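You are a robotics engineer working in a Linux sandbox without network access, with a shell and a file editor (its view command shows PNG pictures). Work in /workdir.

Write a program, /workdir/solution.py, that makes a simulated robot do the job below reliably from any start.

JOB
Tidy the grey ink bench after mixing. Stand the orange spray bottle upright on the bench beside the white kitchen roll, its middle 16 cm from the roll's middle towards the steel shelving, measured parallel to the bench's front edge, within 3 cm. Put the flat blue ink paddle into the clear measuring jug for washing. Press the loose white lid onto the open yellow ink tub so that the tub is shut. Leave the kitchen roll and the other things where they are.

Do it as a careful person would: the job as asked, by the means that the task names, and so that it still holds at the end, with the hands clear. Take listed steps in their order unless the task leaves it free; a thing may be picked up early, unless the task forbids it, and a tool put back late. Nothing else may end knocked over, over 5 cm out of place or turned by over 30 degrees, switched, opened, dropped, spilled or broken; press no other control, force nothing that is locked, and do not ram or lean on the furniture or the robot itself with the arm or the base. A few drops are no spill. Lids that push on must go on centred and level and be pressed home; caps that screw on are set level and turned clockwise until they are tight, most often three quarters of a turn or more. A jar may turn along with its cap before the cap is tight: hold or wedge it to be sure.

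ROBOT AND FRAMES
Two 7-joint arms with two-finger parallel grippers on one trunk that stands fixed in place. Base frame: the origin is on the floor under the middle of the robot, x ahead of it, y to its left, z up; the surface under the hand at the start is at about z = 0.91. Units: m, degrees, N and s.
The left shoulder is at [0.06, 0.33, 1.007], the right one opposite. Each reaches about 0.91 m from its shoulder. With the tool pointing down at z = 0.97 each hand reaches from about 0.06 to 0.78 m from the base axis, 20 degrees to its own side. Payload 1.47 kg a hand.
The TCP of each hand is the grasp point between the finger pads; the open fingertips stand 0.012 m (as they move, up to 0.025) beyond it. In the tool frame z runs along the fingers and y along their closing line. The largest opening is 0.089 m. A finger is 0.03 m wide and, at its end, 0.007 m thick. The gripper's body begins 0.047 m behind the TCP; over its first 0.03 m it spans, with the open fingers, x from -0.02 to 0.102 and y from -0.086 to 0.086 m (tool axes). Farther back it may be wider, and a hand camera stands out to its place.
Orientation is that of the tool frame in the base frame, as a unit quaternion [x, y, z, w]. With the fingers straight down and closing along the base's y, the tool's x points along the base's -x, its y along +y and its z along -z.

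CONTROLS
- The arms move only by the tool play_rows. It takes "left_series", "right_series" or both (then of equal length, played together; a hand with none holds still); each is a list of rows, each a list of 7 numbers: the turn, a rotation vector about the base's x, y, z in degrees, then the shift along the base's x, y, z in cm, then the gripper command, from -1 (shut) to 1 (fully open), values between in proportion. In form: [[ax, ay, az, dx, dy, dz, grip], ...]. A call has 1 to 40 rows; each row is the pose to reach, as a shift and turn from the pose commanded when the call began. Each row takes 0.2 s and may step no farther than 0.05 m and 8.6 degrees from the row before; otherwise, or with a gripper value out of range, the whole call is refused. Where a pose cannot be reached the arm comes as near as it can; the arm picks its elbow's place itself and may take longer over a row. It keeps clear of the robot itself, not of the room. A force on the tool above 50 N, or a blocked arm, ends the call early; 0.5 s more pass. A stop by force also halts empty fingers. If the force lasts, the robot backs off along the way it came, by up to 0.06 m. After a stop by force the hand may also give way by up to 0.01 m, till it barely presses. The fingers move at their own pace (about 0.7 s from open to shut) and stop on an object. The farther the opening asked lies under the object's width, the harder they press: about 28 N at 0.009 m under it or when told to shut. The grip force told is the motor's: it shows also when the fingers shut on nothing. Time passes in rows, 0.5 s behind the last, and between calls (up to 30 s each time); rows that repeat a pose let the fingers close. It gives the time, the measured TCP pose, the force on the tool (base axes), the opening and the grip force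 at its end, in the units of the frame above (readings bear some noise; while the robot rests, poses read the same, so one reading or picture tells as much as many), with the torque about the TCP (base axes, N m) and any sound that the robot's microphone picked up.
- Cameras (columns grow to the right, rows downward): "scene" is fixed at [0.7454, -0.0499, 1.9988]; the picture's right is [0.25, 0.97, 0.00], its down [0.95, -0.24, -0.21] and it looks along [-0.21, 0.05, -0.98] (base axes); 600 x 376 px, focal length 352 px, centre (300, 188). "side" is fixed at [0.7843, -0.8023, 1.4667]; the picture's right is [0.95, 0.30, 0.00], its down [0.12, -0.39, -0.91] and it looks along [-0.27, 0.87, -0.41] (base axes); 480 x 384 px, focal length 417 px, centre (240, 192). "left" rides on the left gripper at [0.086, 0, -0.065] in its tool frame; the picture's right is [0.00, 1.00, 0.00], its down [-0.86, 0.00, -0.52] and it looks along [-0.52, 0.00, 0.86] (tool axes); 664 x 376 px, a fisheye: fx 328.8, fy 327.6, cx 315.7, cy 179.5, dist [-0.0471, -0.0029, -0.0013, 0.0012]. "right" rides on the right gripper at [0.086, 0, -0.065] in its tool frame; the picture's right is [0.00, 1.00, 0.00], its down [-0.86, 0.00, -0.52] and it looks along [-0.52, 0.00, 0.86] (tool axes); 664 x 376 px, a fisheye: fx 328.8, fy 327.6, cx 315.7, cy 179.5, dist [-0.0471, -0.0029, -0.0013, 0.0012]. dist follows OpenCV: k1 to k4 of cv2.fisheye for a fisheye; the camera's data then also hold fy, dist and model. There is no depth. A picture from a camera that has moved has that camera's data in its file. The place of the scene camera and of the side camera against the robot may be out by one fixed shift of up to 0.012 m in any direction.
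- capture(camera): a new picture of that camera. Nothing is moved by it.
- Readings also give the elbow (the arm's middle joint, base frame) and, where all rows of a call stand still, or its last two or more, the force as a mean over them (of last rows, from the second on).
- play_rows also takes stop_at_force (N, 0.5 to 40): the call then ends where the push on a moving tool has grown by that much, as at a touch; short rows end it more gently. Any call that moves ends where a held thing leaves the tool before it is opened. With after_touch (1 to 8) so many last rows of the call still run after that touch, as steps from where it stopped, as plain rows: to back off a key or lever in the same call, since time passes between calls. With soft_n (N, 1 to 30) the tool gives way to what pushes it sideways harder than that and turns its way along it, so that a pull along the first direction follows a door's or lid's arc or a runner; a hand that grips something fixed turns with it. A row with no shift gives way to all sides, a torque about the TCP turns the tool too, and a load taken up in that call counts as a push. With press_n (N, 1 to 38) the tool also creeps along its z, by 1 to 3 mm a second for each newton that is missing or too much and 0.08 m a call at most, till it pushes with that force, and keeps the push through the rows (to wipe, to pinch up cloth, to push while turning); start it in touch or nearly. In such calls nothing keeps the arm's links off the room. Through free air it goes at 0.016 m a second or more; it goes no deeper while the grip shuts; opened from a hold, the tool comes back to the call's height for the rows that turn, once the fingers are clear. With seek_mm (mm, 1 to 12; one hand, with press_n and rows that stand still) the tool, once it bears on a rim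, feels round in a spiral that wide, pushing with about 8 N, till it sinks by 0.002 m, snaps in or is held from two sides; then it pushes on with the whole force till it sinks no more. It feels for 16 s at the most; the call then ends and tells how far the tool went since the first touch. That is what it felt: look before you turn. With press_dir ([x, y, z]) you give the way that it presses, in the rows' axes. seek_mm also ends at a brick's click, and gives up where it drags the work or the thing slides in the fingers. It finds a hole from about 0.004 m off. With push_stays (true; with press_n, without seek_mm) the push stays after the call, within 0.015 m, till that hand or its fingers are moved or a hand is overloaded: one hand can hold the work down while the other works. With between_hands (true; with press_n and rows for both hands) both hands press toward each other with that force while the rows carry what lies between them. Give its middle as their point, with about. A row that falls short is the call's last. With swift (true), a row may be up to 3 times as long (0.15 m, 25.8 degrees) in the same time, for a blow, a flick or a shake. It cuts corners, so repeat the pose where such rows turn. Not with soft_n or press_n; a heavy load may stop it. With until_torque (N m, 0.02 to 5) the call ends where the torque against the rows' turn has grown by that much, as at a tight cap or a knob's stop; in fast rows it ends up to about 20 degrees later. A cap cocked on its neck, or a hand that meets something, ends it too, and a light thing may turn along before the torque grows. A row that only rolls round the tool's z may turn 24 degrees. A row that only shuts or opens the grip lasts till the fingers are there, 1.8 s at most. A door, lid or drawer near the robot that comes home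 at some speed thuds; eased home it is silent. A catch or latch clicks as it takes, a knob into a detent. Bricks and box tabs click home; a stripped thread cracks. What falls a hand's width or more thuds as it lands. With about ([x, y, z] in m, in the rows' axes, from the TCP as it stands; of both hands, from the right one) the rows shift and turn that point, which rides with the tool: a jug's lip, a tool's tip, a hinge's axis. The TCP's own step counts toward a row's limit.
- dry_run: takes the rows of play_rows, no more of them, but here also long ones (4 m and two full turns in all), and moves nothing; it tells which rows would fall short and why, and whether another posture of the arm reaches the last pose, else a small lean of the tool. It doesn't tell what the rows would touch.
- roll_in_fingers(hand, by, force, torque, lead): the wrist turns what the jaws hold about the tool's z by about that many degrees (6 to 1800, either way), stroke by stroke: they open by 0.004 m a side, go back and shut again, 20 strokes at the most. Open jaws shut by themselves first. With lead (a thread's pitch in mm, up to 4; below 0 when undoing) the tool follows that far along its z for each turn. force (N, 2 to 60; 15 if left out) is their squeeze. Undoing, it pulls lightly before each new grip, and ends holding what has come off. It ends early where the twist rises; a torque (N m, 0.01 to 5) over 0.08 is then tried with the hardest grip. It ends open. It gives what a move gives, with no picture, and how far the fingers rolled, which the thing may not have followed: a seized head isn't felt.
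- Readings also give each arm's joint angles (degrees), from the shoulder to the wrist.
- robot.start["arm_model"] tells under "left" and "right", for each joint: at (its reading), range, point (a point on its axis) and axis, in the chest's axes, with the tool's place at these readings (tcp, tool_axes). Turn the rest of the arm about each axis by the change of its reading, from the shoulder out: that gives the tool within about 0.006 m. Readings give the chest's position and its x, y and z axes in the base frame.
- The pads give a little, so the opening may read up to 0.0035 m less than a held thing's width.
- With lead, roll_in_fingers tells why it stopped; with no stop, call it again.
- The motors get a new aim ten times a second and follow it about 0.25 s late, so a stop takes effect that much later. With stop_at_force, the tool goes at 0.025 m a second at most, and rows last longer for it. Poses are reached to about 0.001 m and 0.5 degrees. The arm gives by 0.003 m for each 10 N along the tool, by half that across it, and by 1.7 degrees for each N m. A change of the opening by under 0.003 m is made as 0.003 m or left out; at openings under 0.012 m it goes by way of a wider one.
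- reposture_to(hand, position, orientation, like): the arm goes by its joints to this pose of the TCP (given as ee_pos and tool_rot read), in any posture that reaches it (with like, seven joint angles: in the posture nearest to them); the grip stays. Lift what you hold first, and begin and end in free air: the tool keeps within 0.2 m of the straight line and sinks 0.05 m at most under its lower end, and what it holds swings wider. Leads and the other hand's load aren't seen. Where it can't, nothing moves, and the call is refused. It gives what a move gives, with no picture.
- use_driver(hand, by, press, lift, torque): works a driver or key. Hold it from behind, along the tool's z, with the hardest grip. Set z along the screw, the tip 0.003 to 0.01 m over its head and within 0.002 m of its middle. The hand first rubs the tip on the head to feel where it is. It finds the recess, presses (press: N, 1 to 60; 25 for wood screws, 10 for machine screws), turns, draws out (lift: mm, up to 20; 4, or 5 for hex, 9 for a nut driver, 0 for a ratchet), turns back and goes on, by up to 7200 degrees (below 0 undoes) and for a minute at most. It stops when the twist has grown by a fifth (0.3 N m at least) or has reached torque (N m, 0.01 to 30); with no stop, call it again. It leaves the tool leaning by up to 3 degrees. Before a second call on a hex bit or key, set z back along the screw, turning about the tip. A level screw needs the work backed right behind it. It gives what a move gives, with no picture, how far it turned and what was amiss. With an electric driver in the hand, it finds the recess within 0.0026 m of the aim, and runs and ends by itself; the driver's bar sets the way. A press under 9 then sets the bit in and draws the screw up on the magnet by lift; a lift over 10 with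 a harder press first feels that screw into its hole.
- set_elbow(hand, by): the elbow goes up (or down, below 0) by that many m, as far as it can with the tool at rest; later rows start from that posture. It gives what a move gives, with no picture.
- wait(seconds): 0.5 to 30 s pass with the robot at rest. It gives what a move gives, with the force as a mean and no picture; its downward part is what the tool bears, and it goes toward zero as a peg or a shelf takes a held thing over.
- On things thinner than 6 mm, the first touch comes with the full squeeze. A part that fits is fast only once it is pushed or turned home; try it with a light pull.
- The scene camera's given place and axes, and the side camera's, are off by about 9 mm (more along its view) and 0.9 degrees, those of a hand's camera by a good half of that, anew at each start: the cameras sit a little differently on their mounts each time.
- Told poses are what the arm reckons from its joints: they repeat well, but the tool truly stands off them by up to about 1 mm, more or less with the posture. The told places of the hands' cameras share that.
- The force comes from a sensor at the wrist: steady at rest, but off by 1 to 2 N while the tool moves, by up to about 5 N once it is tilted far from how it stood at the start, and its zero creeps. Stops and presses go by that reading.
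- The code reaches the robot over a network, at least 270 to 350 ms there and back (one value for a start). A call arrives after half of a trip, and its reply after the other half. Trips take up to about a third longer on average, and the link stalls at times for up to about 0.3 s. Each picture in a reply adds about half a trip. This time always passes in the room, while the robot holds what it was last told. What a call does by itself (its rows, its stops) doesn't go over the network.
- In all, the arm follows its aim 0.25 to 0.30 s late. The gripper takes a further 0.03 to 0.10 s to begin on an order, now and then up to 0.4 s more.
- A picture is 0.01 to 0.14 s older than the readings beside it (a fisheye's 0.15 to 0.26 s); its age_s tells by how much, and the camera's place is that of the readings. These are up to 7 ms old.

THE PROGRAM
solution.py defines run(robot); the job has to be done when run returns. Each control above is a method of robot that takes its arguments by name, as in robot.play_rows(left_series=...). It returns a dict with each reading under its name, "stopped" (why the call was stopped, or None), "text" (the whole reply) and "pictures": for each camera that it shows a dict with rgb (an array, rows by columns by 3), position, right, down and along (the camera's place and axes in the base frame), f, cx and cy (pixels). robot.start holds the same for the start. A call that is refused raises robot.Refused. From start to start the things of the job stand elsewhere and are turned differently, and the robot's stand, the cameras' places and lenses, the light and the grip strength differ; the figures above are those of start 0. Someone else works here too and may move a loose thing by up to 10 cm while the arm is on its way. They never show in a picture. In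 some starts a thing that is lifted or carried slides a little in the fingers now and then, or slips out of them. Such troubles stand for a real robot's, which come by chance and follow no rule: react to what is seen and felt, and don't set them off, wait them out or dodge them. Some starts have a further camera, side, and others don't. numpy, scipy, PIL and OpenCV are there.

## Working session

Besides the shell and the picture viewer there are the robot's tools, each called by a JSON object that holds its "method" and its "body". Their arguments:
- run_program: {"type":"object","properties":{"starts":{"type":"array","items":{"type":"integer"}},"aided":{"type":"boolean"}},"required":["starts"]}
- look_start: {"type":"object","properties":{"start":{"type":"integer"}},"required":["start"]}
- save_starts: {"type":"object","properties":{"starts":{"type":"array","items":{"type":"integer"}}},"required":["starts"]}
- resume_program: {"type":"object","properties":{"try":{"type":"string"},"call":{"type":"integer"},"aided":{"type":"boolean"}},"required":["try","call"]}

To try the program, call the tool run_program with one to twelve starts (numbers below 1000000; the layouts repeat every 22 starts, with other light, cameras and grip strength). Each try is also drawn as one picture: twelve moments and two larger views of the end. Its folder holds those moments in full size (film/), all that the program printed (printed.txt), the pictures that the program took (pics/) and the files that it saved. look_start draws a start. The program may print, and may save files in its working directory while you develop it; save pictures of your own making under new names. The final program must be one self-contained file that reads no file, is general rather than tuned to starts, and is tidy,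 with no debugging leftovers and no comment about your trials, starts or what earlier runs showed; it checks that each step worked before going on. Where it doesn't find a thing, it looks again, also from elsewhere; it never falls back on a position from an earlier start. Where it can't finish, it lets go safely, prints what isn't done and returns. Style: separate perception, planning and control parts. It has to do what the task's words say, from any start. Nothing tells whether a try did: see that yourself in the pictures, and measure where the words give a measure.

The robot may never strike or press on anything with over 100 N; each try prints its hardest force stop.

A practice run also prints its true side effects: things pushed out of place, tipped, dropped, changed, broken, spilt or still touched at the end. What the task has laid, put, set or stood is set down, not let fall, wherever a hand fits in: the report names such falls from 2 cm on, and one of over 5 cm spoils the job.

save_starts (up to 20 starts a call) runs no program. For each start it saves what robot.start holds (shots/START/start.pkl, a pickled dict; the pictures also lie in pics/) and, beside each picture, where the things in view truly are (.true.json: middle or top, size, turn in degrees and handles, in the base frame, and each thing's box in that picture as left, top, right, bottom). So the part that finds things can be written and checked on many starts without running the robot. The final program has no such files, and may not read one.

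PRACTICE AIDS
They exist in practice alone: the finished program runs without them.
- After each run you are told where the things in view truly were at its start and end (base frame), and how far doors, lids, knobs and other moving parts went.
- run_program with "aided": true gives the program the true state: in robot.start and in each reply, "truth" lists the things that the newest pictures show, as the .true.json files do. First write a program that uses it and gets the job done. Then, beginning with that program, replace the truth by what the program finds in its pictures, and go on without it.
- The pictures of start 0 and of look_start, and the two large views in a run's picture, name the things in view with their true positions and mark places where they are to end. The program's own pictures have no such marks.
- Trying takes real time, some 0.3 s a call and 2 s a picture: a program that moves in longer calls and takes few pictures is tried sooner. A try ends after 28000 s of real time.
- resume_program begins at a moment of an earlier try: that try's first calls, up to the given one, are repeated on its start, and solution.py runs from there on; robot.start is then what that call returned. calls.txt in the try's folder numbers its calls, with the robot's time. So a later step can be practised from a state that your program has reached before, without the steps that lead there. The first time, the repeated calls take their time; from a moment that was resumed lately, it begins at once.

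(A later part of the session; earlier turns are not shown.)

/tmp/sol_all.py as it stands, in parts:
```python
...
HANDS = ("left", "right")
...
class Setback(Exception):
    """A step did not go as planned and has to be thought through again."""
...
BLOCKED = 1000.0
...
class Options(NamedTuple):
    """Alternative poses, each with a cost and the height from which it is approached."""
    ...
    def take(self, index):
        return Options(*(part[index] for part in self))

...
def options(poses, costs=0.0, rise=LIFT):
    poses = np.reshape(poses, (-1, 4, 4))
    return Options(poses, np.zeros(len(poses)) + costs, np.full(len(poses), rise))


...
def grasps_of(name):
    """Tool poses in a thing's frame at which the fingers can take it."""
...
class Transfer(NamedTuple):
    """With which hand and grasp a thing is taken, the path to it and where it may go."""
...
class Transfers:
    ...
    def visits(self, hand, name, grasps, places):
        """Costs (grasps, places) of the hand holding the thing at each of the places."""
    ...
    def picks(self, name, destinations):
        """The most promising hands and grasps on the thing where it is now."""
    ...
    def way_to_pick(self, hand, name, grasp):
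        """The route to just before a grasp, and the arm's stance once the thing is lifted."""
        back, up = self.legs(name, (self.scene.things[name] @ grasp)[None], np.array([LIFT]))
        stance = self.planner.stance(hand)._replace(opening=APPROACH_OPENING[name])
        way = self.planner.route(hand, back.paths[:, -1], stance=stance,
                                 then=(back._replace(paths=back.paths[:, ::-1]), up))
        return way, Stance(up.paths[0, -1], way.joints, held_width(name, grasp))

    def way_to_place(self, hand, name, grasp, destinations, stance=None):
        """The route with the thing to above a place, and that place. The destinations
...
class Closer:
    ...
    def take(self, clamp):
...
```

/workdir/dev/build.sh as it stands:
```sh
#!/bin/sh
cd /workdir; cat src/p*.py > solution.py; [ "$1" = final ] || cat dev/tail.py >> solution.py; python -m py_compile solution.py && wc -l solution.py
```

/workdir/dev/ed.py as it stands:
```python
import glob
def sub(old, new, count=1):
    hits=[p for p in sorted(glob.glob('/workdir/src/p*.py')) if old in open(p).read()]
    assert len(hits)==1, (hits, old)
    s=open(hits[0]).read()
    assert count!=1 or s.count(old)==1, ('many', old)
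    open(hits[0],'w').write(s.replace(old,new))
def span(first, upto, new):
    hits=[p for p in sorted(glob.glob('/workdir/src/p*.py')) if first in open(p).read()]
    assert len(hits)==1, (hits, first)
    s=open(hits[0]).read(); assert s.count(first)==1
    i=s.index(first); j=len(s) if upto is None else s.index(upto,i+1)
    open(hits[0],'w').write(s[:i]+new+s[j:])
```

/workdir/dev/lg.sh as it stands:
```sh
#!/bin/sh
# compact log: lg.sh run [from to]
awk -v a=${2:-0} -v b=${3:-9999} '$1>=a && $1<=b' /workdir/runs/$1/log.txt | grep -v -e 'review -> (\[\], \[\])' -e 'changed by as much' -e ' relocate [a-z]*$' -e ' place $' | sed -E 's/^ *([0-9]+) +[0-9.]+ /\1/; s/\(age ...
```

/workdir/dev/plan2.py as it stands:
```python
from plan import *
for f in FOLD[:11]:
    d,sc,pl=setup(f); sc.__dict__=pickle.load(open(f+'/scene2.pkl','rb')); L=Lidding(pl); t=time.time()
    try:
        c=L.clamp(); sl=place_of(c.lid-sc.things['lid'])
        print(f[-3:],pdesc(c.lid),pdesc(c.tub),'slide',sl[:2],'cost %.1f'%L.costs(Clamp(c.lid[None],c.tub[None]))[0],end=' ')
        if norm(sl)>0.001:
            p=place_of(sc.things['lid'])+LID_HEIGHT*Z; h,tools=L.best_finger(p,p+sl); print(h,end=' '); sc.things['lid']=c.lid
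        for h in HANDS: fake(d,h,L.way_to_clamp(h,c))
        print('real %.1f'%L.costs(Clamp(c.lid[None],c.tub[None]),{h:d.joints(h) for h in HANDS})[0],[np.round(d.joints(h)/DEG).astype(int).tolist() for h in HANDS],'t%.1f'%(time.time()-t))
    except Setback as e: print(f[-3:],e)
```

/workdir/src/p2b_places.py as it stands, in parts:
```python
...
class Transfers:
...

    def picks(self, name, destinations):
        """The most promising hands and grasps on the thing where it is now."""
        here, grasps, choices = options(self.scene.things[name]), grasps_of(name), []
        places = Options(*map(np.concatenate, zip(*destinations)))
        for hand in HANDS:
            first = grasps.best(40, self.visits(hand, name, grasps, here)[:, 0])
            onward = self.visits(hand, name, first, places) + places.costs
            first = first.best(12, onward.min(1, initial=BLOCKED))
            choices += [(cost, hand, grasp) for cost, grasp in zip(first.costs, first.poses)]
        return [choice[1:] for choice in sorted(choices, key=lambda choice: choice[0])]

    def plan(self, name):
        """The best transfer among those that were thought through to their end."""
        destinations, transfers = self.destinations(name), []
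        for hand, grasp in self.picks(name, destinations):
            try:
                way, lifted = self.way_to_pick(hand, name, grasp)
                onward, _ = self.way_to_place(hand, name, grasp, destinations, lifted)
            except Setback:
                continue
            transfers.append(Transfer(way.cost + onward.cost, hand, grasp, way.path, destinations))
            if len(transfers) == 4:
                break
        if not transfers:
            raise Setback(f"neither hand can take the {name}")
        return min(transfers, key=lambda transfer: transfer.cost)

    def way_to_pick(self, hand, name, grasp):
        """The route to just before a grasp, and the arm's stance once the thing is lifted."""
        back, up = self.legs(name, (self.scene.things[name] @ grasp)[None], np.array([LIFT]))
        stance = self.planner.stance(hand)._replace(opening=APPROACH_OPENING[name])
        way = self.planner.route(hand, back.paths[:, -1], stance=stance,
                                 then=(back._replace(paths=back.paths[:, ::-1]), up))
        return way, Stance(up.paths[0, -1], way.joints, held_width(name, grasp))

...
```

```bash
cd /workdir/dev; (python plan.py 0 1 2 3 4 5 > /tmp/p1.txt 2>&1 &) ; python plan.py 6 7 8 9 10 > /tmp/p2.txt 2>&1; sleep 25; cat /tmp/p1.txt /tmp/p2.txt | sed -E 's/\[[^]]*\] \[[^]]*\] t/t/' | cut -c1-150; python plan2.py | cut -c1-160
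```

```text
110 bottle right c22.4 w21.2 x0.085 z-0.005 tilt40 cam+1 room 31 -> (0.53 0.19 0.94) yaw115 el-5 room 32 t6.8
110 bottle left c3.4 w2.3 x0.085 z0.000 tilt-35 cam-1 room 37 -> (0.65 0.23 0.91) yaw-120 el90 room 30 t10.6
110 paddle right c16.4 w6.3 x-0.086 z0.024 tilt10 cam+1 room 3 -> (0.76 -0.25 1.03) yaw165 el-63 room 10 t9.6
111 bottle left c24.5 w23.3 x0.085 z-0.005 tilt35 cam+1 room 19 -> (0.45 0.41 0.94) yaw-24 el-5 room 33 t6.2
111 bottle left c5.4 w3.7 x0.085 z0.003 tilt-15 cam+1 room 32 -> (0.68 0.29 0.91) yaw-120 el90 room 26 t8.4
111 paddle left c3.7 w3.0 x-0.109 z0.025 tilt25 cam-1 room 37 -> (0.86 -0.09 1.03) yaw-30 el-63 room 29 t7.0
112 bottle left c32.5 w31.8 x0.085 z0.000 tilt10 cam+1 room 37 -> (0.78 0.26 0.94) yaw153 el-5 room 25 t5.4
112 bottle left c19.3 w12.9 x0.085 z0.000 tilt-25 cam-1 room 5 -> (0.60 0.35 0.91) yaw165 el90 room 10 t8.2
112 paddle right c2.7 w2.1 x-0.093 z0.025 tilt25 cam+1 room 37 -> (0.56 -0.08 1.03) yaw165 el-63 room 37 t8.5
113 bottle left c21.5 w20.8 x0.085 z0.000 tilt25 cam+1 room 34 -> (0.59 0.29 0.94) yaw128 el-5 room 37 t7.3
113 bottle left c4.9 w3.2 x0.085 z0.003 tilt-30 cam-1 room 33 -> (0.62 0.37 0.91) yaw-105 el90 room 20 t9.5
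113 paddle right c4.2 w3.1 x-0.084 z0.023 tilt5 cam-1 room 31 -> (0.66 -0.18 1.03) yaw-135 el-63 room 35 t9.5
114 bottle left c38.1 w25.2 x0.085 z-0.005 tilt30 cam+1 room 3 -> (0.39 0.53 0.94) yaw-105 el-5 room 22 t10.7
114 bottle right c3.9 w3.0 x0.085 z-0.005 tilt-35 cam-1 room 27 -> (0.53 0.25 0.91) yaw180 el90 room 29 t11.1
114 paddle right c5.3 w4.2 x-0.109 z0.025 tilt25 cam+1 room 37 -> (0.73 -0.05 1.03) yaw60 el-63 room 37 t8.6
115 bottle left c23.1 w22.5 x0.085 z0.003 tilt15 cam+1 room 37 -> (0.34 0.53 0.94) yaw-55 el-5 room 37 t4.0
115 bottle left c8.1 w6.6 x0.085 z0.003 tilt-30 cam-1 room 24 -> (0.57 0.33 0.91) yaw-120 el90 room 11 t3.9
115 paddle right c3.4 w2.2 x-0.105 z0.024 tilt15 cam+1 room 20 -> (0.66 -0.09 1.03) yaw180 el-63 room 37 t4.8
116 bottle left c22.6 w22.6 x0.085 z0.000 tilt20 cam+1 room 37 -> (0.34 0.53 0.94) yaw-55 el-5 room 37 t7.9
116 bottle left c4.6 w3.3 x0.085 z0.003 tilt-35 cam-1 room 37 -> (0.59 0.31 0.91) yaw-120 el90 room 21 t7.6
116 paddle right c3.0 w2.1 x-0.105 z0.024 tilt15 cam+1 room 28 -> (0.60 -0.13 1.03) yaw165 el-63 room 37 t9.0
117 bottle left c22.5 w22.0 x0.085 z0.003 tilt25 cam+1 room 32 -> (0.53 -0.14 0.94) yaw-53 el-5 room 31 t8.4
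117 bottle right c4.7 w3.2 x0.085 z0.000 tilt-35 cam-1 room 37 -> (0.60 0.21 0.91) yaw180 el90 room 26 t9.4
117 paddle right c5.2 w4.2 x-0.109 z0.025 tilt25 cam+1 room 37 -> (0.81 -0.26 1.03) yaw-45 el-63 room 37 t7.7
118 bottle left c23.0 w22.2 x0.085 z0.000 tilt20 cam+1 room 24 -> (0.62 -0.05 0.94) yaw-133 el-5 room 37 t7.9
118 bottle right c7.9 w6.8 x0.085 z0.003 tilt-35 cam-1 room 37 -> (0.60 0.28 0.91) yaw-135 el90 room 21 t9.7
118 paddle right c5.6 w4.3 x-0.093 z0.025 tilt25 cam+1 room 21 -> (0.79 -0.04 1.03) yaw60 el-63 room 30 t6.0
119 bottle left c30.1 w26.8 x0.085 z-0.005 tilt40 cam+1 room 9 -> (0.40 0.03 0.94) yaw-0 el-5 room 15 t4.3
119 bottle left c5.7 w3.2 x0.085 z0.000 tilt-15 cam+1 room 12 -> (0.67 0.25 0.91) yaw-120 el90 room 30 t7.5
119 paddle left c16.4 w20.2 x-0.100 z0.023 tilt5 cam+1 room 37 -> (0.69 -0.15 1.03) yaw-75 el-63 room 13 t12.9
120 bottle right c28.2 w32.7 x0.085 z-0.005 tilt35 cam+1 room 19 -> (0.45 0.25 0.94) yaw78 el-5 room 24 t10.8
120 bottle left c5.2 w3.8 x0.085 z0.000 tilt-35 cam-1 room 30 -> (0.63 0.14 0.91) yaw-150 el90 room 21 t9.8
120 paddle right c4.8 w4.3 x-0.091 z0.024 tilt-15 cam-1 room 37 -> (0.84 -0.17 1.03) yaw-135 el-63 room 25 t7.9
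110 (0.48 0.07 0.91) yaw105 el0 (0.39 -0.14 0.91) yaw90 el0 slide [0. 0.] cost 0.7 real 0.5 [[18, -9, 6, 117, 1, 72, 128], [35, 13, 1, 92, 0, 76, 111]] t0.8
111 (0.55 0.16 0.91) yaw90 el0 (0.50 -0.16 0.91) yaw90 el0 slide [ 0.   -0.03] cost 0.7 left real 0.5 [[12, 3, -2, 103, 0, 73, 99], [39, 36, 1, 58, -1, 87, 130]
112 (0.40 0.19 0.91) yaw75 el0 (0.37 -0.08 0.91) yaw90 el0 slide [-0.05   -0.0866] cost 1.5 left real 1.2 [[16, -22, -6, 129, -2, 73, 86], [52, 12, 2, 93, 0, 75
113 (0.45 0.22 0.91) yaw75 el0 (0.53 0.04 0.91) yaw75 el0 slide [-0.052  0.03 ] cost 1.3 left real 0.8 [[2, -13, 2, 121, 1, 72, 79], [46, 23, 8, 77, -3, 80, 159
114 (0.40 0.12 0.91) yaw120 el0 (0.41 -0.12 0.91) yaw105 el0 slide [0. 0.] cost 0.9 real 0.6 [[15, -30, 8, 135, 4, 75, 141], [29, 12, 17, 93, -4, 75, 107]] t0.7
115 (0.42 0.17 0.91) yaw120 el0 (0.39 -0.09 0.91) yaw105 el0 slide [-0.03  -0.052] cost 0.8 left real 0.5 [[1, -30, 11, 135, 6, 75, 129], [41, 22, 8, 78, -3, 80
116 (0.45 0.18 0.91) yaw120 el0 (0.37 -0.09 0.91) yaw105 el0 slide [0. 0.] cost 0.8 real 0.7 [[-9, -25, 17, 131, 8, 74, 125], [36, 30, 14, 68, -7, 83, 109]] t0.
117 (0.45 0.08 0.91) yaw105 el0 (0.41 -0.22 0.91) yaw75 el0 slide [0. 0.] cost 0.8 real 0.5 [[27, -15, -2, 123, -1, 72, 130], [26, 10, 14, 95, -2, 75, 116]] t0.
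118 (0.45 0.19 0.91) yaw120 el0 (0.36 -0.02 0.91) yaw120 el0 slide [0. 0.] cost 0.8 real 0.6 [[-13, -26, 19, 131, 9, 74, 122], [47, 32, -2, 63, 1, 85, 106]] t0.
119 (0.55 0.14 0.91) yaw90 el0 (0.48 -0.14 0.91) yaw90 el0 slide [0. 0.] cost 0.8 real 0.6 [[13, 4, -1, 102, 0, 73, 102], [33, 31, 8, 65, -4, 84, 130]] t0.9
120 (0.50 0.08 0.91) yaw120 el0 (0.47 -0.11 0.91) yaw105 el0 slide [0.   0.06] cost 1.2 right real 0.8 [[19, -8, 5, 116, 1, 72, 143], [34, 23, 1, 78, 0, 80, 95]
```

```bash
cd /workdir/dev; python - <<'EOF'
from ed import *
span('    def picks(self','    def way_to_pick','''    def picks(self, name, destinations):
        """Promising hands and grasps on the thing where it is now, with the grasps' costs."""
        here, grasps, choices = options(self.scene.things[name]), grasps_of(name), []
        places = Options(*map(np.concatenate, zip(*destinations)))
        for hand in HANDS:
            costs = grasps.costs + self.visits(hand, name, grasps, here)[:, 0]
            for i in np.argsort(costs)[:min(40, np.sum(costs < BLOCKED))]:
                onward = self.visits(hand, name, grasps.take([i]), places) + places.costs
                choices.append((costs[i] + onward.min(initial=BLOCKED), hand, i))
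        return [(hand, grasps.poses[i], grasps.costs[i])
                for cost, hand, i in sorted(choices)[:24] if cost < BLOCKED]

    def plan(self, name):
        """The best transfer among those that were thought through to their end."""
        destinations, transfers = self.destinations(name), []
        for hand, grasp, cost in self.picks(name, destinations):
            if len(transfers) < 6:
                with suppress(Setback):
                    way, lifted = self.way_to_pick(hand, name, grasp)
                    onward, _ = self.way_to_place(hand, name, grasp, destinations, lifted)
                    cost += way.cost + onward.cost
                    transfers.append(Transfer(cost, hand, grasp, way.path, destinations))
        if not transfers:
            raise Setback(f"neither hand can take the {name}")
        return min(transfers, key=lambda transfer: transfer.cost)

''')
EOF
python plan.py 2 4 | sed -E 's/\[[^]]*\] \[[^]]*\] t/t/' | cut -c1-150; ./build.sh
```

```text
112 bottle left c33.0 w31.9 x0.085 z0.000 tilt10 cam+1 room 37 -> (0.78 0.26 0.94) yaw153 el-5 room 25 t4.5
112 bottle left c20.2 w12.8 x0.085 z0.000 tilt-25 cam-1 room 5 -> (0.60 0.35 0.91) yaw165 el90 room 10 t5.8
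112 paddle right c3.2 w2.2 x-0.091 z0.025 tilt20 cam+1 room 35 -> (0.57 -0.07 1.03) yaw180 el-63 room 35 t6.7
114 bottle left c42.0 w25.9 x0.085 z-0.005 tilt30 cam+1 room 3 -> (0.30 0.51 0.94) yaw-74 el-5 room 37 t7.3
114 bottle right c4.6 w3.2 x0.085 z0.003 tilt-35 cam-1 room 32 -> (0.53 0.25 0.91) yaw180 el90 room 25 t6.6
114 paddle right c6.2 w4.4 x-0.109 z0.025 tilt25 cam+1 room 37 -> (0.73 -0.05 1.03) yaw60 el-63 room 37 t6.3
2178 solution.py
```

{"method": "run_program", "body": {"starts": [4,5,6,7,8,9,10,11], "aided": true}}

```text
start 4: the program ran to its end; ended at 1816 s after 746 calls; force stops 0; side effects: none; picture: runs/015_start4/film.png
truly, at the start (base frame, m): small spray bottle middle [0.726, 0.045, 1.003], turned 56.0 degrees; ink bench worktop top [0.538, 0.05, 0.91], turned -90.0 degrees; blue ink paddle middle [0.285, 0.131, 0.916], turned 90.0 degrees; measuring jug middle [0.73, -0.032, 0.982], turned -156.0 degrees; yellow ink tub middle [0.413, -0.124, 0.964], turned -25.0 degrees; yellow ink tub lid middle [0.4, 0.121, 0.915], turned 90.0 degrees; kitchen roll middle [0.528, 0.404, 1.025], turned 90.0 degrees; scrubbing brush middle [0.554, 0.037, 0.952], turned 92.0 degrees; sponge middle [0.45, -0.37, 0.926]
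truly, at the end (base frame, m): small spray bottle middle [0.531, 0.237, 1.022], turned 91.0 degrees; ink bench worktop top [0.538, 0.05, 0.91], turned -90.0 degrees; blue ink paddle middle [0.73, -0.056, 1.02], turned 61.0 degrees; measuring jug middle [0.73, -0.039, 0.982], turned -153.0 degrees; yellow ink tub middle [0.415, -0.13, 0.964], turned -26.0 degrees; kitchen roll middle [0.528, 0.404, 1.025], turned 90.0 degrees; mixing cup middle [0.35, -0.5, 0.955], turned 90.0 degrees; small spray bottle trigger middle [0.531, 0.206, 1.09], turned to -0.0 degrees (shut 0.0, open 20.0)
truly, parts that move: small spray bottle trigger turns from 0 (shut) to 20 (open) degrees: -0 at the start, -0 to -0 on the way, -0 at the end; kitchen scale tare button slides from 0 (shut) to 2 (open) mm: -0 at the start, -0 to -0 on the way, -0 at the end
Setback: the lid did not snap home.
Setback: the lid did not snap home.
Setback: the lid is no longer between the hands.
Setback: the lid did not snap home.
Setback: the lid is no longer between the hands.
Setback: the lid did not snap home.
Setback: the lid is no longer between the hands.
Setback: the lid did not snap home.
Setback: the lid is no longer between the hands.
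Setback: the lid did not snap home.
Setback: the lid did not snap home.
Setback: the lid did not snap home.
Setback: the lid did not snap home.
Setback: the lid did not snap home.
Setback: the lid did not snap home.
Setback: the lid did not snap home.
Not done: press the lid onto the tub

start 5: the program ran to its end; ended at 708 s after 290 calls; force stops 0; side effects: none; picture: runs/015_start5/film.png
truly, at the start (base frame, m): small spray bottle middle [0.767, 0.163, 0.932], turned 91.0 degrees; ink bench worktop top [0.588, 0.1, 0.91], turned -90.0 degrees; blue ink paddle middle [0.34, 0.253, 0.916], turned 95.0 degrees; measuring jug middle [0.631, -0.103, 0.982], turned -70.0 degrees; yellow ink tub middle [0.389, -0.09, 0.964], turned -125.0 degrees; yellow ink tub lid middle [0.45, 0.223, 0.915], turned 90.0 degrees; sponge middle [0.5, -0.32, 0.926]
truly, at the end (base frame, m): small spray bottle middle [0.583, 0.328, 1.022], turned 152.0 degrees; ink bench worktop top [0.588, 0.1, 0.91], turned -90.0 degrees; blue ink paddle middle [0.65, -0.089, 1.021], turned 179.0 degrees; measuring jug middle [0.631, -0.103, 0.982], turned -70.0 degrees; yellow ink tub middle [0.386, -0.092, 0.964], turned -127.0 degrees; mixing cup middle [0.4, -0.45, 0.955], turned 90.0 degrees; small spray bottle trigger middle [0.61, 0.314, 1.09], turned to -0.0 degrees (shut 0.0, open 20.0); kitchen roll middle [0.577, 0.488, 1.025], turned 90.0 degrees
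truly, parts that move: kitchen scale tare button slides from 0 (shut) to 2 (open) mm: -0 at the start, -0 to -0 on the way, -0 at the end; small spray bottle trigger turns from 0 (shut) to 20 (open) degrees: -0 at the start, -0 to -0 on the way, -0 at the end
Setback: the bottle has slipped out of the fingers.
Setback: the lid did not snap home.
The bench is tidy.

start 6: the program ran to its end; ended at 974 s after 421 calls; force stops 0; side effects: none; picture: runs/015_start6/film.png
truly, at the start (base frame, m): small spray bottle middle [0.767, 0.121, 0.932], turned 91.0 degrees; ink bench worktop top [0.588, 0.05, 0.91], turned -90.0 degrees; blue ink paddle middle [0.335, 0.191, 0.916], turned 90.0 degrees; measuring jug middle [0.569, -0.103, 0.982], turned 97.0 degrees; yellow ink tub middle [0.371, -0.089, 0.964], turned 86.0 degrees; yellow ink tub lid middle [0.45, 0.181, 0.915], turned 90.0 degrees
truly, at the end (base frame, m): small spray bottle middle [0.596, 0.303, 1.022], turned 109.0 degrees; ink bench worktop top [0.588, 0.05, 0.91], turned -90.0 degrees; blue ink paddle middle [0.595, -0.124, 1.021], turned 166.0 degrees; measuring jug middle [0.569, -0.103, 0.982], turned 97.0 degrees; yellow ink tub middle [0.37, -0.087, 0.964], turned 86.0 degrees; mixing cup middle [0.4, -0.5, 0.955], turned 90.0 degrees; small spray bottle trigger middle [0.606, 0.274, 1.09], turned to -0.0 degrees (shut 0.0, open 20.0); kitchen roll middle [0.593, 0.467, 1.025], turned 90.0 degrees
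truly, parts that move: kitchen scale tare button slides from 0 (shut) to 2 (open) mm: -0 at the start, -0 to -0 on the way, -0 at the end; small spray bottle trigger turns from 0 (shut) to 20 (open) degrees: -0 at the start, -0 to -0 on the way, -0 at the end; top ink bench drawer slides from 0 (shut) to 475 (open) mm: 0 at the start, 0 to 0 on the way, 0 at the end; second ink bench drawer slides from 0 (shut) to 475 (open) mm: 0 at the start, 0 to 0 on the way, 0 at the end; third ink bench drawer slides from 0 (shut) to 475 (open) mm: 0 at the start, 0 to 0 on the way, 0 at the end
Setback: the roll is not where it was.
Setback: the paddle has shifted in the fingers.
Setback: the lid did not snap home.
Setback: the lid did not snap home.
Setback: the lid is no longer between the hands.
Setback: the lid did not snap home.
The bench is tidy.

start 7: the program ran to its end; ended at 473 s after 189 calls; force stops 0; side effects: none; picture: runs/015_start7/film.png
truly, at the start (base frame, m): small spray bottle middle [0.767, 0.024, 0.932], turned 91.0 degrees; ink bench worktop top [0.588, 0.0, 0.91], turned -90.0 degrees; blue ink paddle middle [0.335, 0.094, 0.916], turned 90.0 degrees; measuring jug middle [0.821, -0.274, 0.982], turned 136.0 degrees; yellow ink tub middle [0.405, -0.223, 0.964], turned 172.0 degrees; yellow ink tub lid middle [0.45, 0.084, 0.915], turned 90.0 degrees
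truly, at the end (base frame, m): small spray bottle middle [0.603, 0.206, 1.022], turned 150.0 degrees; ink bench worktop top [0.588, 0.0, 0.91], turned -90.0 degrees; blue ink paddle middle [0.812, -0.266, 1.02], turned -43.0 degrees; measuring jug middle [0.821, -0.274, 0.982], turned 136.0 degrees; yellow ink tub middle [0.404, -0.224, 0.964], turned 172.0 degrees; yellow ink tub lid middle [0.404, -0.224, 1.016], turned 62.0 degrees; mixing cup middle [0.4, -0.55, 0.955], turned 90.0 degrees
truly, parts that move: kitchen scale tare button slides from 0 (shut) to 2 (open) mm: -0 at the start, -0 to -0 on the way, -0 at the end; small spray bottle trigger turns from 0 (shut) to 20 (open) degrees: -0 at the start, -0 to -0 on the way, -0 at the end
The bench is tidy.

start 8: the program ran to its end; ended at 590 s after 238 calls; force stops 0; side effects: none; picture: runs/015_start8/film.png
truly, at the start (base frame, m): small spray bottle middle [0.767, 0.135, 0.932], turned 91.0 degrees; ink bench worktop top [0.588, 0.05, 0.91], turned -90.0 degrees; blue ink paddle middle [0.334, 0.265, 0.916], turned 83.0 degrees; measuring jug middle [0.818, -0.021, 0.982], turned -34.0 degrees; yellow ink tub middle [0.356, -0.02, 0.964], turned 56.0 degrees; yellow ink tub lid middle [0.45, 0.195, 0.915], turned 90.0 degrees
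truly, at the end (base frame, m): small spray bottle middle [0.605, 0.278, 1.022], turned 135.0 degrees; ink bench worktop top [0.588, 0.05, 0.91], turned -90.0 degrees; blue ink paddle middle [0.794, -0.036, 1.02], turned 63.0 degrees; measuring jug middle [0.818, -0.021, 0.982], turned -34.0 degrees; yellow ink tub middle [0.355, -0.02, 0.964], turned 56.0 degrees; mixing cup middle [0.4, -0.5, 0.955], turned 90.0 degrees
truly, parts that move: kitchen scale tare button slides from 0 (shut) to 2 (open) mm: -0 at the start, -0 to -0 on the way, -0 at the end; small spray bottle trigger turns from 0 (shut) to 20 (open) degrees: -0 at the start, -0 to -0 on the way, -0 at the end; top ink bench drawer slides from 0 (shut) to 475 (open) mm: 0 at the start, 0 to 0 on the way, 0 at the end; second ink bench drawer slides from 0 (shut) to 475 (open) mm: 0 at the start, 0 to 0 on the way, 0 at the end
Setback: the lid did not snap home.
The bench is tidy.

start 9: the program ran to its end; ended at 1046 s after 427 calls; force stops 0; side effects: brush was pushed out of place; picture: runs/015_start9/film.png
truly, at the start (base frame, m): small spray bottle middle [0.867, 0.077, 0.932], turned 91.0 degrees; ink bench worktop top [0.688, 0.05, 0.91], turned -90.0 degrees; blue ink paddle middle [0.52, 0.365, 0.916], turned -81.0 degrees; measuring jug middle [0.709, -0.194, 0.982], turned -42.0 degrees; yellow ink tub middle [0.482, -0.14, 0.964], turned -15.0 degrees; yellow ink tub lid middle [0.55, 0.137, 0.915], turned 90.0 degrees
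truly, at the end (base frame, m): small spray bottle middle [0.681, 0.248, 1.022], turned 131.0 degrees; ink bench worktop top [0.688, 0.05, 0.91], turned -90.0 degrees; blue ink paddle middle [0.699, -0.157, 1.02], turned -93.0 degrees; measuring jug middle [0.709, -0.194, 0.982], turned -42.0 degrees; yellow ink tub middle [0.48, -0.14, 0.964], turned -17.0 degrees
truly, parts that move: small spray bottle trigger turns from 0 (shut) to 20 (open) degrees: -0 at the start, -0 to -0 on the way, -0 at the end; top ink bench drawer slides from 0 (shut) to 475 (open) mm: 0 at the start, 0 to 0 on the way, 0 at the end; kitchen scale tare button slides from 0 (shut) to 2 (open) mm: -0 at the start, -0 to -0 on the way, -0 at the end; second ink bench drawer slides from 0 (shut) to 475 (open) mm: 0 at the start, 0 to 0 on the way, 0 at the end
Setback: neither hand can take the bottle.
Setback: the bottle has slipped out of the fingers.
Setback: neither hand can take the bottle.
Setback: the bottle has slipped out of the fingers.
Setback: neither hand can take the bottle.
Setback: neither hand can take the bottle.
Setback: neither hand can take the bottle.
Setback: the brush is not where it was.
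Setback: the paddle has slipped out of the fingers.
Setback: the paddle has slipped out of the fingers.
Setback: the brush is not where it was.
Setback: the lid did not snap home.
The bench is tidy.

start 10: the program ran to its end; ended at 495 s after 205 calls; force stops 0; side effects: none; picture: runs/015_start10/film.png
truly, at the start (base frame, m): small spray bottle middle [0.816, -0.053, 0.932], turned 81.0 degrees; ink bench worktop top [0.638, 0.05, 0.91], turned -90.0 degrees; blue ink paddle middle [0.373, 0.245, 0.916], turned -77.0 degrees; measuring jug middle [0.82, -0.182, 0.982], turned 60.0 degrees; yellow ink tub middle [0.47, -0.11, 0.964], turned 90.0 degrees; yellow ink tub lid middle [0.5, 0.02, 0.915], turned 90.0 degrees
truly, at the end (base frame, m): small spray bottle middle [0.633, 0.129, 1.022], turned 90.0 degrees; ink bench worktop top [0.638, 0.05, 0.91], turned -90.0 degrees; blue ink paddle middle [0.829, -0.175, 1.021], turned -134.0 degrees; measuring jug middle [0.82, -0.182, 0.982], turned 60.0 degrees; yellow ink tub middle [0.47, -0.108, 0.964], turned 90.0 degrees; mixing cup middle [0.45, -0.5, 0.955], turned 90.0 degrees
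truly, parts that move: kitchen scale tare button slides from 0 (shut) to 2 (open) mm: -0 at the start, -0 to -0 on the way, -0 at the end; small spray bottle trigger turns from 0 (shut) to 20 (open) degrees: -0 at the start, -0 to -0 on the way, -0 at the end; top ink bench drawer slides from 0 (shut) to 475 (open) mm: 0 at the start, 0 to 0 on the way, 0 at the end; second ink bench drawer slides from 0 (shut) to 475 (open) mm: 0 at the start, 0 to 0 on the way, 0 at the end; left ink bench cupboard door turns from 0 (shut) to 94 (open) degrees: 0 at the start, 0 to 0 on the way, 0 at the end
The bench is tidy.

start 11: the program ran to its end; ended at 1500 s after 560 calls; force stops 0; side effects: none; picture: runs/015_start11/film.png
truly, at the start (base frame, m): small spray bottle middle [0.817, 0.072, 0.932], turned 91.0 degrees; ink bench worktop top [0.638, 0.0, 0.91], turned -90.0 degrees; blue ink paddle middle [0.363, 0.202, 0.916], turned 83.0 degrees; measuring jug middle [0.839, -0.224, 0.982], turned -122.0 degrees; yellow ink tub middle [0.438, -0.07, 0.964], turned 27.0 degrees; yellow ink tub lid middle [0.5, 0.132, 0.915], turned 90.0 degrees
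truly, at the end (base frame, m): small spray bottle middle [0.637, 0.277, 0.932], turned 74.0 degrees; ink bench worktop top [0.638, 0.0, 0.91], turned -90.0 degrees; blue ink paddle middle [0.824, -0.199, 1.02], turned -30.0 degrees; measuring jug middle [0.839, -0.224, 0.982], turned -122.0 degrees; yellow ink tub middle [0.439, -0.069, 0.964], turned 27.0 degrees; mixing cup middle [0.45, -0.55, 0.955], turned 90.0 degrees
truly, parts that move: kitchen scale tare button slides from 0 (shut) to 2 (open) mm: -0 at the start, -0 to -0 on the way, -0 at the end; small spray bottle trigger turns from 0 (shut) to 20 (open) degrees: -0 at the start, -0 to -0 on the way, -0 at the end; top ink bench drawer slides from 0 (shut) to 475 (open) mm: 0 at the start, 0 to 0 on the way, 0 at the end; second ink bench drawer slides from 0 (shut) to 475 (open) mm: 0 at the start, 0 to 0 on the way, 0 at the end; third ink bench drawer slides from 0 (shut) to 475 (open) mm: 0 at the start, 0 to 0 on the way, 0 at the end; left ink bench cupboard door turns from 0 (shut) to 94 (open) degrees: 0 at the start, 0 to 0 on the way, 0 at the end
Setback: the bottle is no longer before the fingers.
Setback: the bottle is no longer before the fingers.
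Setback: the bottle is no longer before the fingers.
Setback: the bottle is no longer before the fingers.
Setback: the bottle is no longer before the fingers.
Setback: the bottle is no longer before the fingers.
Setback: the bottle is no longer before the fingers.
Setback: the bottle is no longer before the fingers.
Setback: the bottle is no longer before the fingers.
Setback: the bottle is no longer before the fingers.
Setback: the bottle is no longer before the fingers.
Setback: the bottle is no longer before the fingers.
Setback: the bottle is no longer before the fingers.
Setback: the bottle is no longer before the fingers.
Setback: the bottle is no longer before the fingers.
Setback: the bottle is no longer before the fingers.
Setback: the bottle is no longer before the fingers.
Setback: the bottle is no longer before the fingers.
Setback: the bottle is no longer before the fingers.
Setback: the bottle is no longer before the fingers.
Setback: the bottle is no longer before the fingers.
Setback: the bottle is no longer before the fingers.
Setback: the bottle is no longer before the fingers.
Not done: stand the bottle beside the roll
```

```bash
cd /workdir; for s in 5 8; do n=$(grep -m1 ' bring' runs/015_start$s/log.txt | awk '{print $1}'); echo "== $s"; dev/lg.sh 015_start$s $n | grep -v -e 'grip' | cut -c1-120; done
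```

```text
== 5
174 clamp (.423 .175 .910) yaw120 el0 (.389 -.090 .910) yaw105 el0 
174 bring 
182  m lid True 0.85 (.423 .175 .910) yaw0 el0 err[-1.1,0.6,-0.2] 
186  m lid True 0.69 (.420 .172 .910) yaw0 el0 err[-3.8,-2.1,-0.2] 
188  carry (.423 .175 .910) yaw120 el0 r.0752 sq1.1 dz0.0 Fz 0.0 0.0 
189  carry (.423 .174 .910) yaw120 el0 r.0749 sq4.9 dz0.1 Fz 0.8 0.3 
190  carry (.424 .174 .910) yaw120 el0 r.0748 sq8.5 dz-0.3 Fz 2.5 0.0 
191  carry (.423 .174 .910) yaw120 el0 r.0746 sq11.2 dz0.4 Fz 1.6 0.1 
191  deliver 
192   carry (.424 .174 1.034) yaw120 el0 r.0746 sq11.6 dz-0.9 Fz 0.1 -0.5 
193   carry (.387 -.089 1.035) yaw105 el0 r.0747 sq16.9 dz-1.3 Fz 0.3 -0.1 
194   carry (.389 -.090 1.036) yaw105 el0 r.0748 sq12.1 dz0.9 Fz 0.0 -0.2 
198   m tub True 0.61 (.384 -.090 .910) yaw0 el0 err[-5.3,-0.4,-0.5] 
199   carry (.384 -.090 1.021) yaw105 el0 r.0748 sq11.6 dz-0.6 Fz -0.1 0.0 
200   carry (.384 -.090 1.020) yaw105 el0 r.0746 sq12.2 dz-0.5 Fz 0.3 0.2 
201   carry (.384 -.091 1.016) yaw105 el0 r.0748 sq12.4 dz-0.7 Fz 2.2 2.8 
202  carry (.383 -.090 1.015) yaw105 el0 r.0862 sq0.1 dz3.4 Fz -0.3 0.0 
211  m lid True 0.59 (.383 -.091 1.015) yaw105 el0 err[0.9,-1.0,-0.2] 
212 press 
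220  touch True dz 0.8 F[-0.1  -0.05  0.82] [51,-15,-12,119,-3,76,-20] 
221  press None [ .3846 -.0896  1.0484] F[-3.84 -2.83 18.24] 
222  press None [ .3853 -.0883  1.0477] F[-5.04 -3.01 31.62] 
223  press SETBACK the lid did not snap home
230  m lid True 0.63 (.382 -.090 1.015) yaw105 el0 err[-0.4,-0.5,-0.2] 
232 clamp (.382 -.090 1.015) yaw60 el0 (.384 -.090 .910) yaw60 el0 
232 bring 
239  m lid True 0.71 (.378 -.090 1.015) yaw105 el0 err[-3.7,0.2,-0.2] 
243  m lid True 0.63 (.375 -.088 1.015) yaw105 el0 err[-7.3,1.8,-0.2] 
245  carry (.379 -.090 1.015) yaw60 el-0 r.0762 sq3.7 dz0.2 Fz 1.5 0.2 
246  carry (.379 -.090 1.015) yaw60 el-0 r.0759 sq7.8 dz0.6 Fz 1.6 1.3 
247  carry (.379 -.089 1.015) yaw59 el-0 r.0759 sq10.4 dz0.3 Fz 1.6 0.8 
247  deliver 
248   carry (.379 -.089 1.033) yaw59 el-0 r.0759 sq11.5 dz0.4 Fz 0.1 -0.3 
249   carry (.384 -.090 1.035) yaw60 el-0 r.0761 sq11.9 dz-1.4 Fz 0.0 -0.2 
250   carry (.384 -.090 1.035) yaw60 el-0 r.0760 sq11.9 dz0.4 Fz -0.1 -0.2 
254   m tub True 0.69 (.384 -.091 .910) yaw0 el0 err[-3.1,1.4,-0.5] 
255   carry (.384 -.091 1.021) yaw59 el-0 r.0759 sq11.9 dz-0.3 Fz -0.1 0.2 
256   carry (.384 -.090 1.021) yaw60 el-0 r.0759 sq12.3 dz0.5 Fz 0.2 -0.2 
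257   carry (.384 -.091 1.014) yaw60 el-0 r.0759 sq12.2 dz-0.1 Fz -0.2 0.1 
258  carry (.382 -.092 1.015) yaw60 el-0 r.0858 sq-0.0 dz-0.8 Fz 0.3 0.1 
267  m lid True 0.72 (.384 -.093 1.015) yaw60 el0 err[-0.8,-0.7,0.8] 
268 press 
276  touch True dz -2.3 F[0.12 0.18 0.65] [40,-15,-3,120,-1,75,-23] 
277     ! play_rows {'heard': 'snap'}
277  press None [ .3843 -.0917  1.0444] F[-3.44 -2.29 18.15] 
285  m lid True 0.64 (.385 -.092 1.012) yaw60 el0 err[-0.5,-0.4,0.8] 
290 END {'paddle': '(.651 -.089 1.021) yaw179 el-57','roll': '(.575 .491 .910) yaw0 el0','bottle': '(.574 .333 .910) yaw
== 8
124 clamp (.449 .195 .910) yaw120 el0 (.356 -.020 .910) yaw120 el0 
124 bring 
132  m lid True 0.89 (.449 .196 .910) yaw0 el0 err[-0.5,0.6,-0.2] 
136  m lid True 0.69 (.450 .195 .910) yaw0 el0 err[-0.2,0.2,-0.2] 
138  carry (.449 .195 .910) yaw120 el0 r.0751 sq1.0 dz-0.7 Fz -0.0 -0.1 
139  carry (.451 .195 .910) yaw120 el0 r.0748 sq5.1 dz-0.8 Fz 0.6 0.2 
140  carry (.450 .196 .910) yaw120 el0 r.0748 sq9.2 dz-0.5 Fz 0.1 1.7 
140  deliver 
141   carry (.450 .195 1.035) yaw120 el0 r.0748 sq10.8 dz1.3 Fz -0.0 -0.3 
142   carry (.356 -.020 1.035) yaw120 el0 r.0747 sq15.9 dz-1.9 Fz -0.3 0.3 
143   carry (.355 -.020 1.035) yaw120 el0 r.0747 sq12.7 dz1.0 Fz -0.0 0.1 
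147   m tub True 0.64 (.360 -.018 .910) yaw0 el0 err[4.2,1.8,-0.5] 
148   carry (.360 -.018 1.021) yaw120 el0 r.0747 sq12.3 dz-1.4 Fz -0.0 0.2 
149   carry (.360 -.018 1.021) yaw120 el0 r.0748 sq12.4 dz0.6 Fz -0.2 0.1 
150   carry (.361 -.018 1.016) yaw120 el0 r.0749 sq12.4 dz0.3 Fz 3.5 2.2 
151  carry (.360 -.017 1.015) yaw119 el0 r.0857 sq-0.1 dz2.1 Fz 0.1 -0.0 
160  m lid True 0.83 (.358 -.018 1.015) yaw120 el0 err[-0.8,-0.2,-0.2] 
161 press 
169  touch True dz 0.3 F[-0.02  0.    1.07] [40,-9,6,113,1,76,-45] 
170  press None [ .3596 -.017   1.049 ] F[-3.42 -3.12 18.53] 
171  press None [ .3608 -.0162  1.0487] F[-3.9  -3.41 32.13] 
172  press SETBACK the lid did not snap home
179  m lid True 0.87 (.359 -.018 1.015) yaw120 el0 err[-0.7,0.1,-0.2] 
180 clamp (.359 -.018 1.015) yaw90 el0 (.360 -.018 .910) yaw90 el0 
180 bring 
187  m lid True 0.75 (.361 -.016 1.015) yaw120 el0 err[1.5,1.8,-0.2] 
191  m lid True 0.66 (.365 -.013 1.015) yaw120 el0 err[4.8,4.8,-0.2] 
193  carry (.362 -.016 1.015) yaw90 el0 r.0760 sq3.8 dz-0.2 Fz 0.5 1.4 
194  carry (.362 -.016 1.015) yaw90 el0 r.0758 sq8.5 dz-0.2 Fz 1.6 3.0 
195  carry (.362 -.016 1.015) yaw90 el-0 r.0757 sq11.9 dz-0.2 Fz 1.6 3.9 
195  deliver 
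196   carry (.362 -.016 1.033) yaw90 el-0 r.0759 sq11.2 dz0.2 Fz -0.2 -0.2 
197   carry (.360 -.019 1.036) yaw90 el-0 r.0757 sq11.6 dz0.4 Fz -0.2 -0.2 
198   carry (.360 -.018 1.035) yaw90 el-0 r.0759 sq12.4 dz0.5 Fz -0.2 -0.4 
202   m tub True 0.64 (.356 -.019 .910) yaw0 el0 err[1.2,0.5,-0.5] 
203   carry (.356 -.020 1.021) yaw90 el-0 r.0758 sq12.9 dz0.7 Fz 0.0 0.2 
204   carry (.356 -.019 1.021) yaw90 el-0 r.0757 sq11.5 dz-0.3 Fz -0.0 -0.1 
205   carry (.357 -.020 1.015) yaw90 el0 r.0757 sq13.6 dz1.7 Fz 4.2 1.0 
206  carry (.356 -.019 1.015) yaw90 el0 r.0865 sq-0.2 dz-2.4 Fz 0.0 0.1 
215  m lid True 0.81 (.354 -.019 1.015) yaw90 el0 err[-0.8,0.7,2.8] 
216 press 
224  touch True dz -2.8 F[-0.16 -0.15  0.65] [39,-10,7,115,1,75,-45] 
225     ! play_rows {'heard': 'snap'}
225  press None [ .3553 -.0182  1.0447] F[-3.11 -3.39 17.62] 
233  m lid True 0.82 (.354 -.018 1.012) yaw90 el0 err[-1.1,2.0,0.8] 
238 END {'bottle': '(.600 .285 .910) yaw-136 el90','paddle': '(.794 -.042 1.018) yaw57 el-62','roll': '(.600 .441 .910) 
```

```bash
cd /workdir; for s in 4 6 7 9 10 11; do echo "== $s"; n=$(grep -m1 ' bring' runs/015_start$s/log.txt | awk '{print $1}'); dev/lg.sh 015_start$s $n $((n+190)) | grep -e 'm tub' -e 'press None' -e snap -e 'touch' -e 'm lid.* 1\.0' | cut -c1-100 | head -14; done
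```

```text
== 4
148   m tub True 0.6 (.410 -.125 .910) yaw0 el0 err[-2.7,-0.9,-0.5] 
161  m lid True 0.71 (.408 -.124 1.015) yaw105 el0 err[-0.5,0.1,-0.2] 
170  touch True dz 1.0 F[-0.07 -0.2   1.01] [34,-14,-3,118,-1,76,-28] 
171  press None [ .4099 -.1229  1.0489] F[-2.99 -2.47 17.56] 
172  press None [ .4107 -.1224  1.0485] F[-4.81 -3.81 32.13] 
173  press SETBACK the lid did not snap home
180  m lid True 0.79 (.410 -.124 1.015) yaw105 el0 err[-0.2,-0.6,-0.2] 
189  m lid True 0.74 (.407 -.124 1.015) yaw105 el0 err[-3.1,-0.9,-0.2] 
193  m lid True 0.65 (.402 -.123 1.015) yaw105 el0 err[-8.1,0.4,-0.2] 
204   m tub True 0.65 (.415 -.127 .910) yaw0 el0 err[1.0,-2.7,-0.5] 
217  m lid True 0.81 (.412 -.128 1.015) yaw60 el0 err[-0.8,1.0,-1.2] 
226  touch True dz 1.2 F[-0.15 -0.07  0.92] [42,-15,-10,118,-2,76,-28] 
227  press None [ .4136 -.1274  1.0491] F[-4.3  -2.38 17.49] 
228  press None [ .4148 -.1268  1.0487] F[-6.5  -3.68 31.91] 
== 6
233   m tub True 0.65 (.367 -.089 .910) yaw0 el0 err[-3.7,-0.3,-0.5] 
246  m lid True 0.72 (.367 -.089 1.015) yaw105 el0 err[1.0,-0.7,-1.2] 
255  touch True dz 1.9 F[0.13 0.03 0.8 ] [34,-17,4,121,1,76,-22] 
256  press None [ .3681 -.0872  1.049 ] F[-3.75 -2.74 18.45] 
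257  press None [ .3686 -.0859  1.0487] F[-4.67 -3.17 32.14] 
258  press SETBACK the lid did not snap home
265  m lid True 0.8 (.367 -.088 1.015) yaw105 el0 err[0.3,-0.6,-0.2] 
273  m lid True 0.7 (.365 -.086 1.015) yaw105 el0 err[-1.9,1.3,-0.2] 
277  m lid True 0.58 (.359 -.083 1.015) yaw105 el0 err[-7.7,4.1,-0.2] 
288   m tub True 0.67 (.369 -.089 .910) yaw0 el0 err[-2.3,-0.7,-0.5] 
301  m lid True 0.71 (.367 -.090 1.015) yaw60 el0 err[0.5,0.2,-1.2] 
310  touch True dz 1.9 F[-0.12 -0.33  0.71] [37,-17,0,121,0,76,-22] 
311  press None [ .3684 -.0893  1.0491] F[-3.39 -3.44 17.86] 
312  press None [ .3695 -.0887  1.0488] F[-5.29 -5.56 32.06] 
== 7
153   m tub True 0.65 (.407 -.225 .910) yaw0 el0 err[1.6,-2.4,-0.5] 
166  m lid True 0.77 (.404 -.224 1.015) yaw75 el0 err[-0.1,0.3,2.8] 
175  touch True dz -3.1 F[-0.22  0.07  0.71] [22,-23,-4,126,-2,77,-11] 
176     ! play_rows {'heard': 'snap'}
176  press None [ .4048 -.2234  1.0449] F[-4.48 -2.09 18.55] 
184  m lid True 0.8 (.404 -.224 1.012) yaw75 el0 err[-0.4,-0.1,0.8] 
== 9
239   m tub True 0.64 (.485 -.141 .910) yaw0 el0 err[3.4,-0.8,-0.5] 
252  m lid True 0.77 (.483 -.141 1.015) yaw75 el0 err[-0.3,-0.3,-0.2] 
274  m lid True 0.8 (.483 -.142 1.015) yaw75 el0 err[-0.5,-0.6,-0.2] 
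282  touch True dz -0.1 F[-0.17  0.01  0.89] [30,-4,-6,107,0,76,-36] 
283  press None [ .4839 -.1416  1.0486] F[-4.01 -2.35 18.05] 
284  press None [ .4846 -.1414  1.0485] F[-6.17 -4.54 31.95] 
285  press SETBACK the lid did not snap home
292  m lid True 0.8 (.484 -.141 1.015) yaw75 el0 err[-1.2,-0.6,-0.2] 
300  m lid True 0.77 (.485 -.142 1.015) yaw75 el0 err[0.4,-2.0,-0.2] 
304  m lid True 0.65 (.491 -.145 1.015) yaw75 el0 err[6.2,-4.8,-0.2] 
315   m tub True 0.69 (.483 -.140 .910) yaw0 el0 err[0.9,0.3,-0.5] 
328  m lid True 0.78 (.479 -.140 1.015) yaw75 el0 err[-0.5,-0.2,2.8] 
337  touch True dz -2.9 F[-0.25 -0.26  0.62] [34,-4,-9,108,-1,76,-35] 
338     ! play_rows {'heard': 'snap'}
== 10
169   m tub True 0.71 (.472 -.109 .910) yaw0 el0 err[1.8,0.7,-0.5] 
182  m lid True 0.84 (.469 -.109 1.015) yaw105 el0 err[-0.9,0.3,-0.2] 
191  touch True dz 1.1 F[0.16 0.11 0.68] [29,-3,0,106,0,76,-32] 
192     ! play_rows {'heard': 'snap'}
192  press None [ .4699 -.1085  1.045 ] F[-3.17 -1.81 16.05] 
200  m lid True 0.79 (.470 -.108 1.012) yaw105 el0 err[0.1,0.4,0.8] 
== 11
233   m tub True 0.63 (.436 -.070 .910) yaw0 el0 err[-2.0,0.2,-0.5] 
246  m lid True 0.89 (.436 -.069 1.015) yaw105 el0 err[-0.8,0.6,-0.2] 
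255  touch True dz 0.5 F[ 0.01 -0.21  0.92] [32,-4,3,108,0,76,-55] 
256     ! play_rows {'heard': 'snap'}
256  press None [ .4373 -.0689  1.0449] F[-2.68 -2.18 16.5 ] 
264  m lid True 0.84 (.438 -.068 1.012) yaw105 el0 err[-1.0,0.6,0.8] 
```

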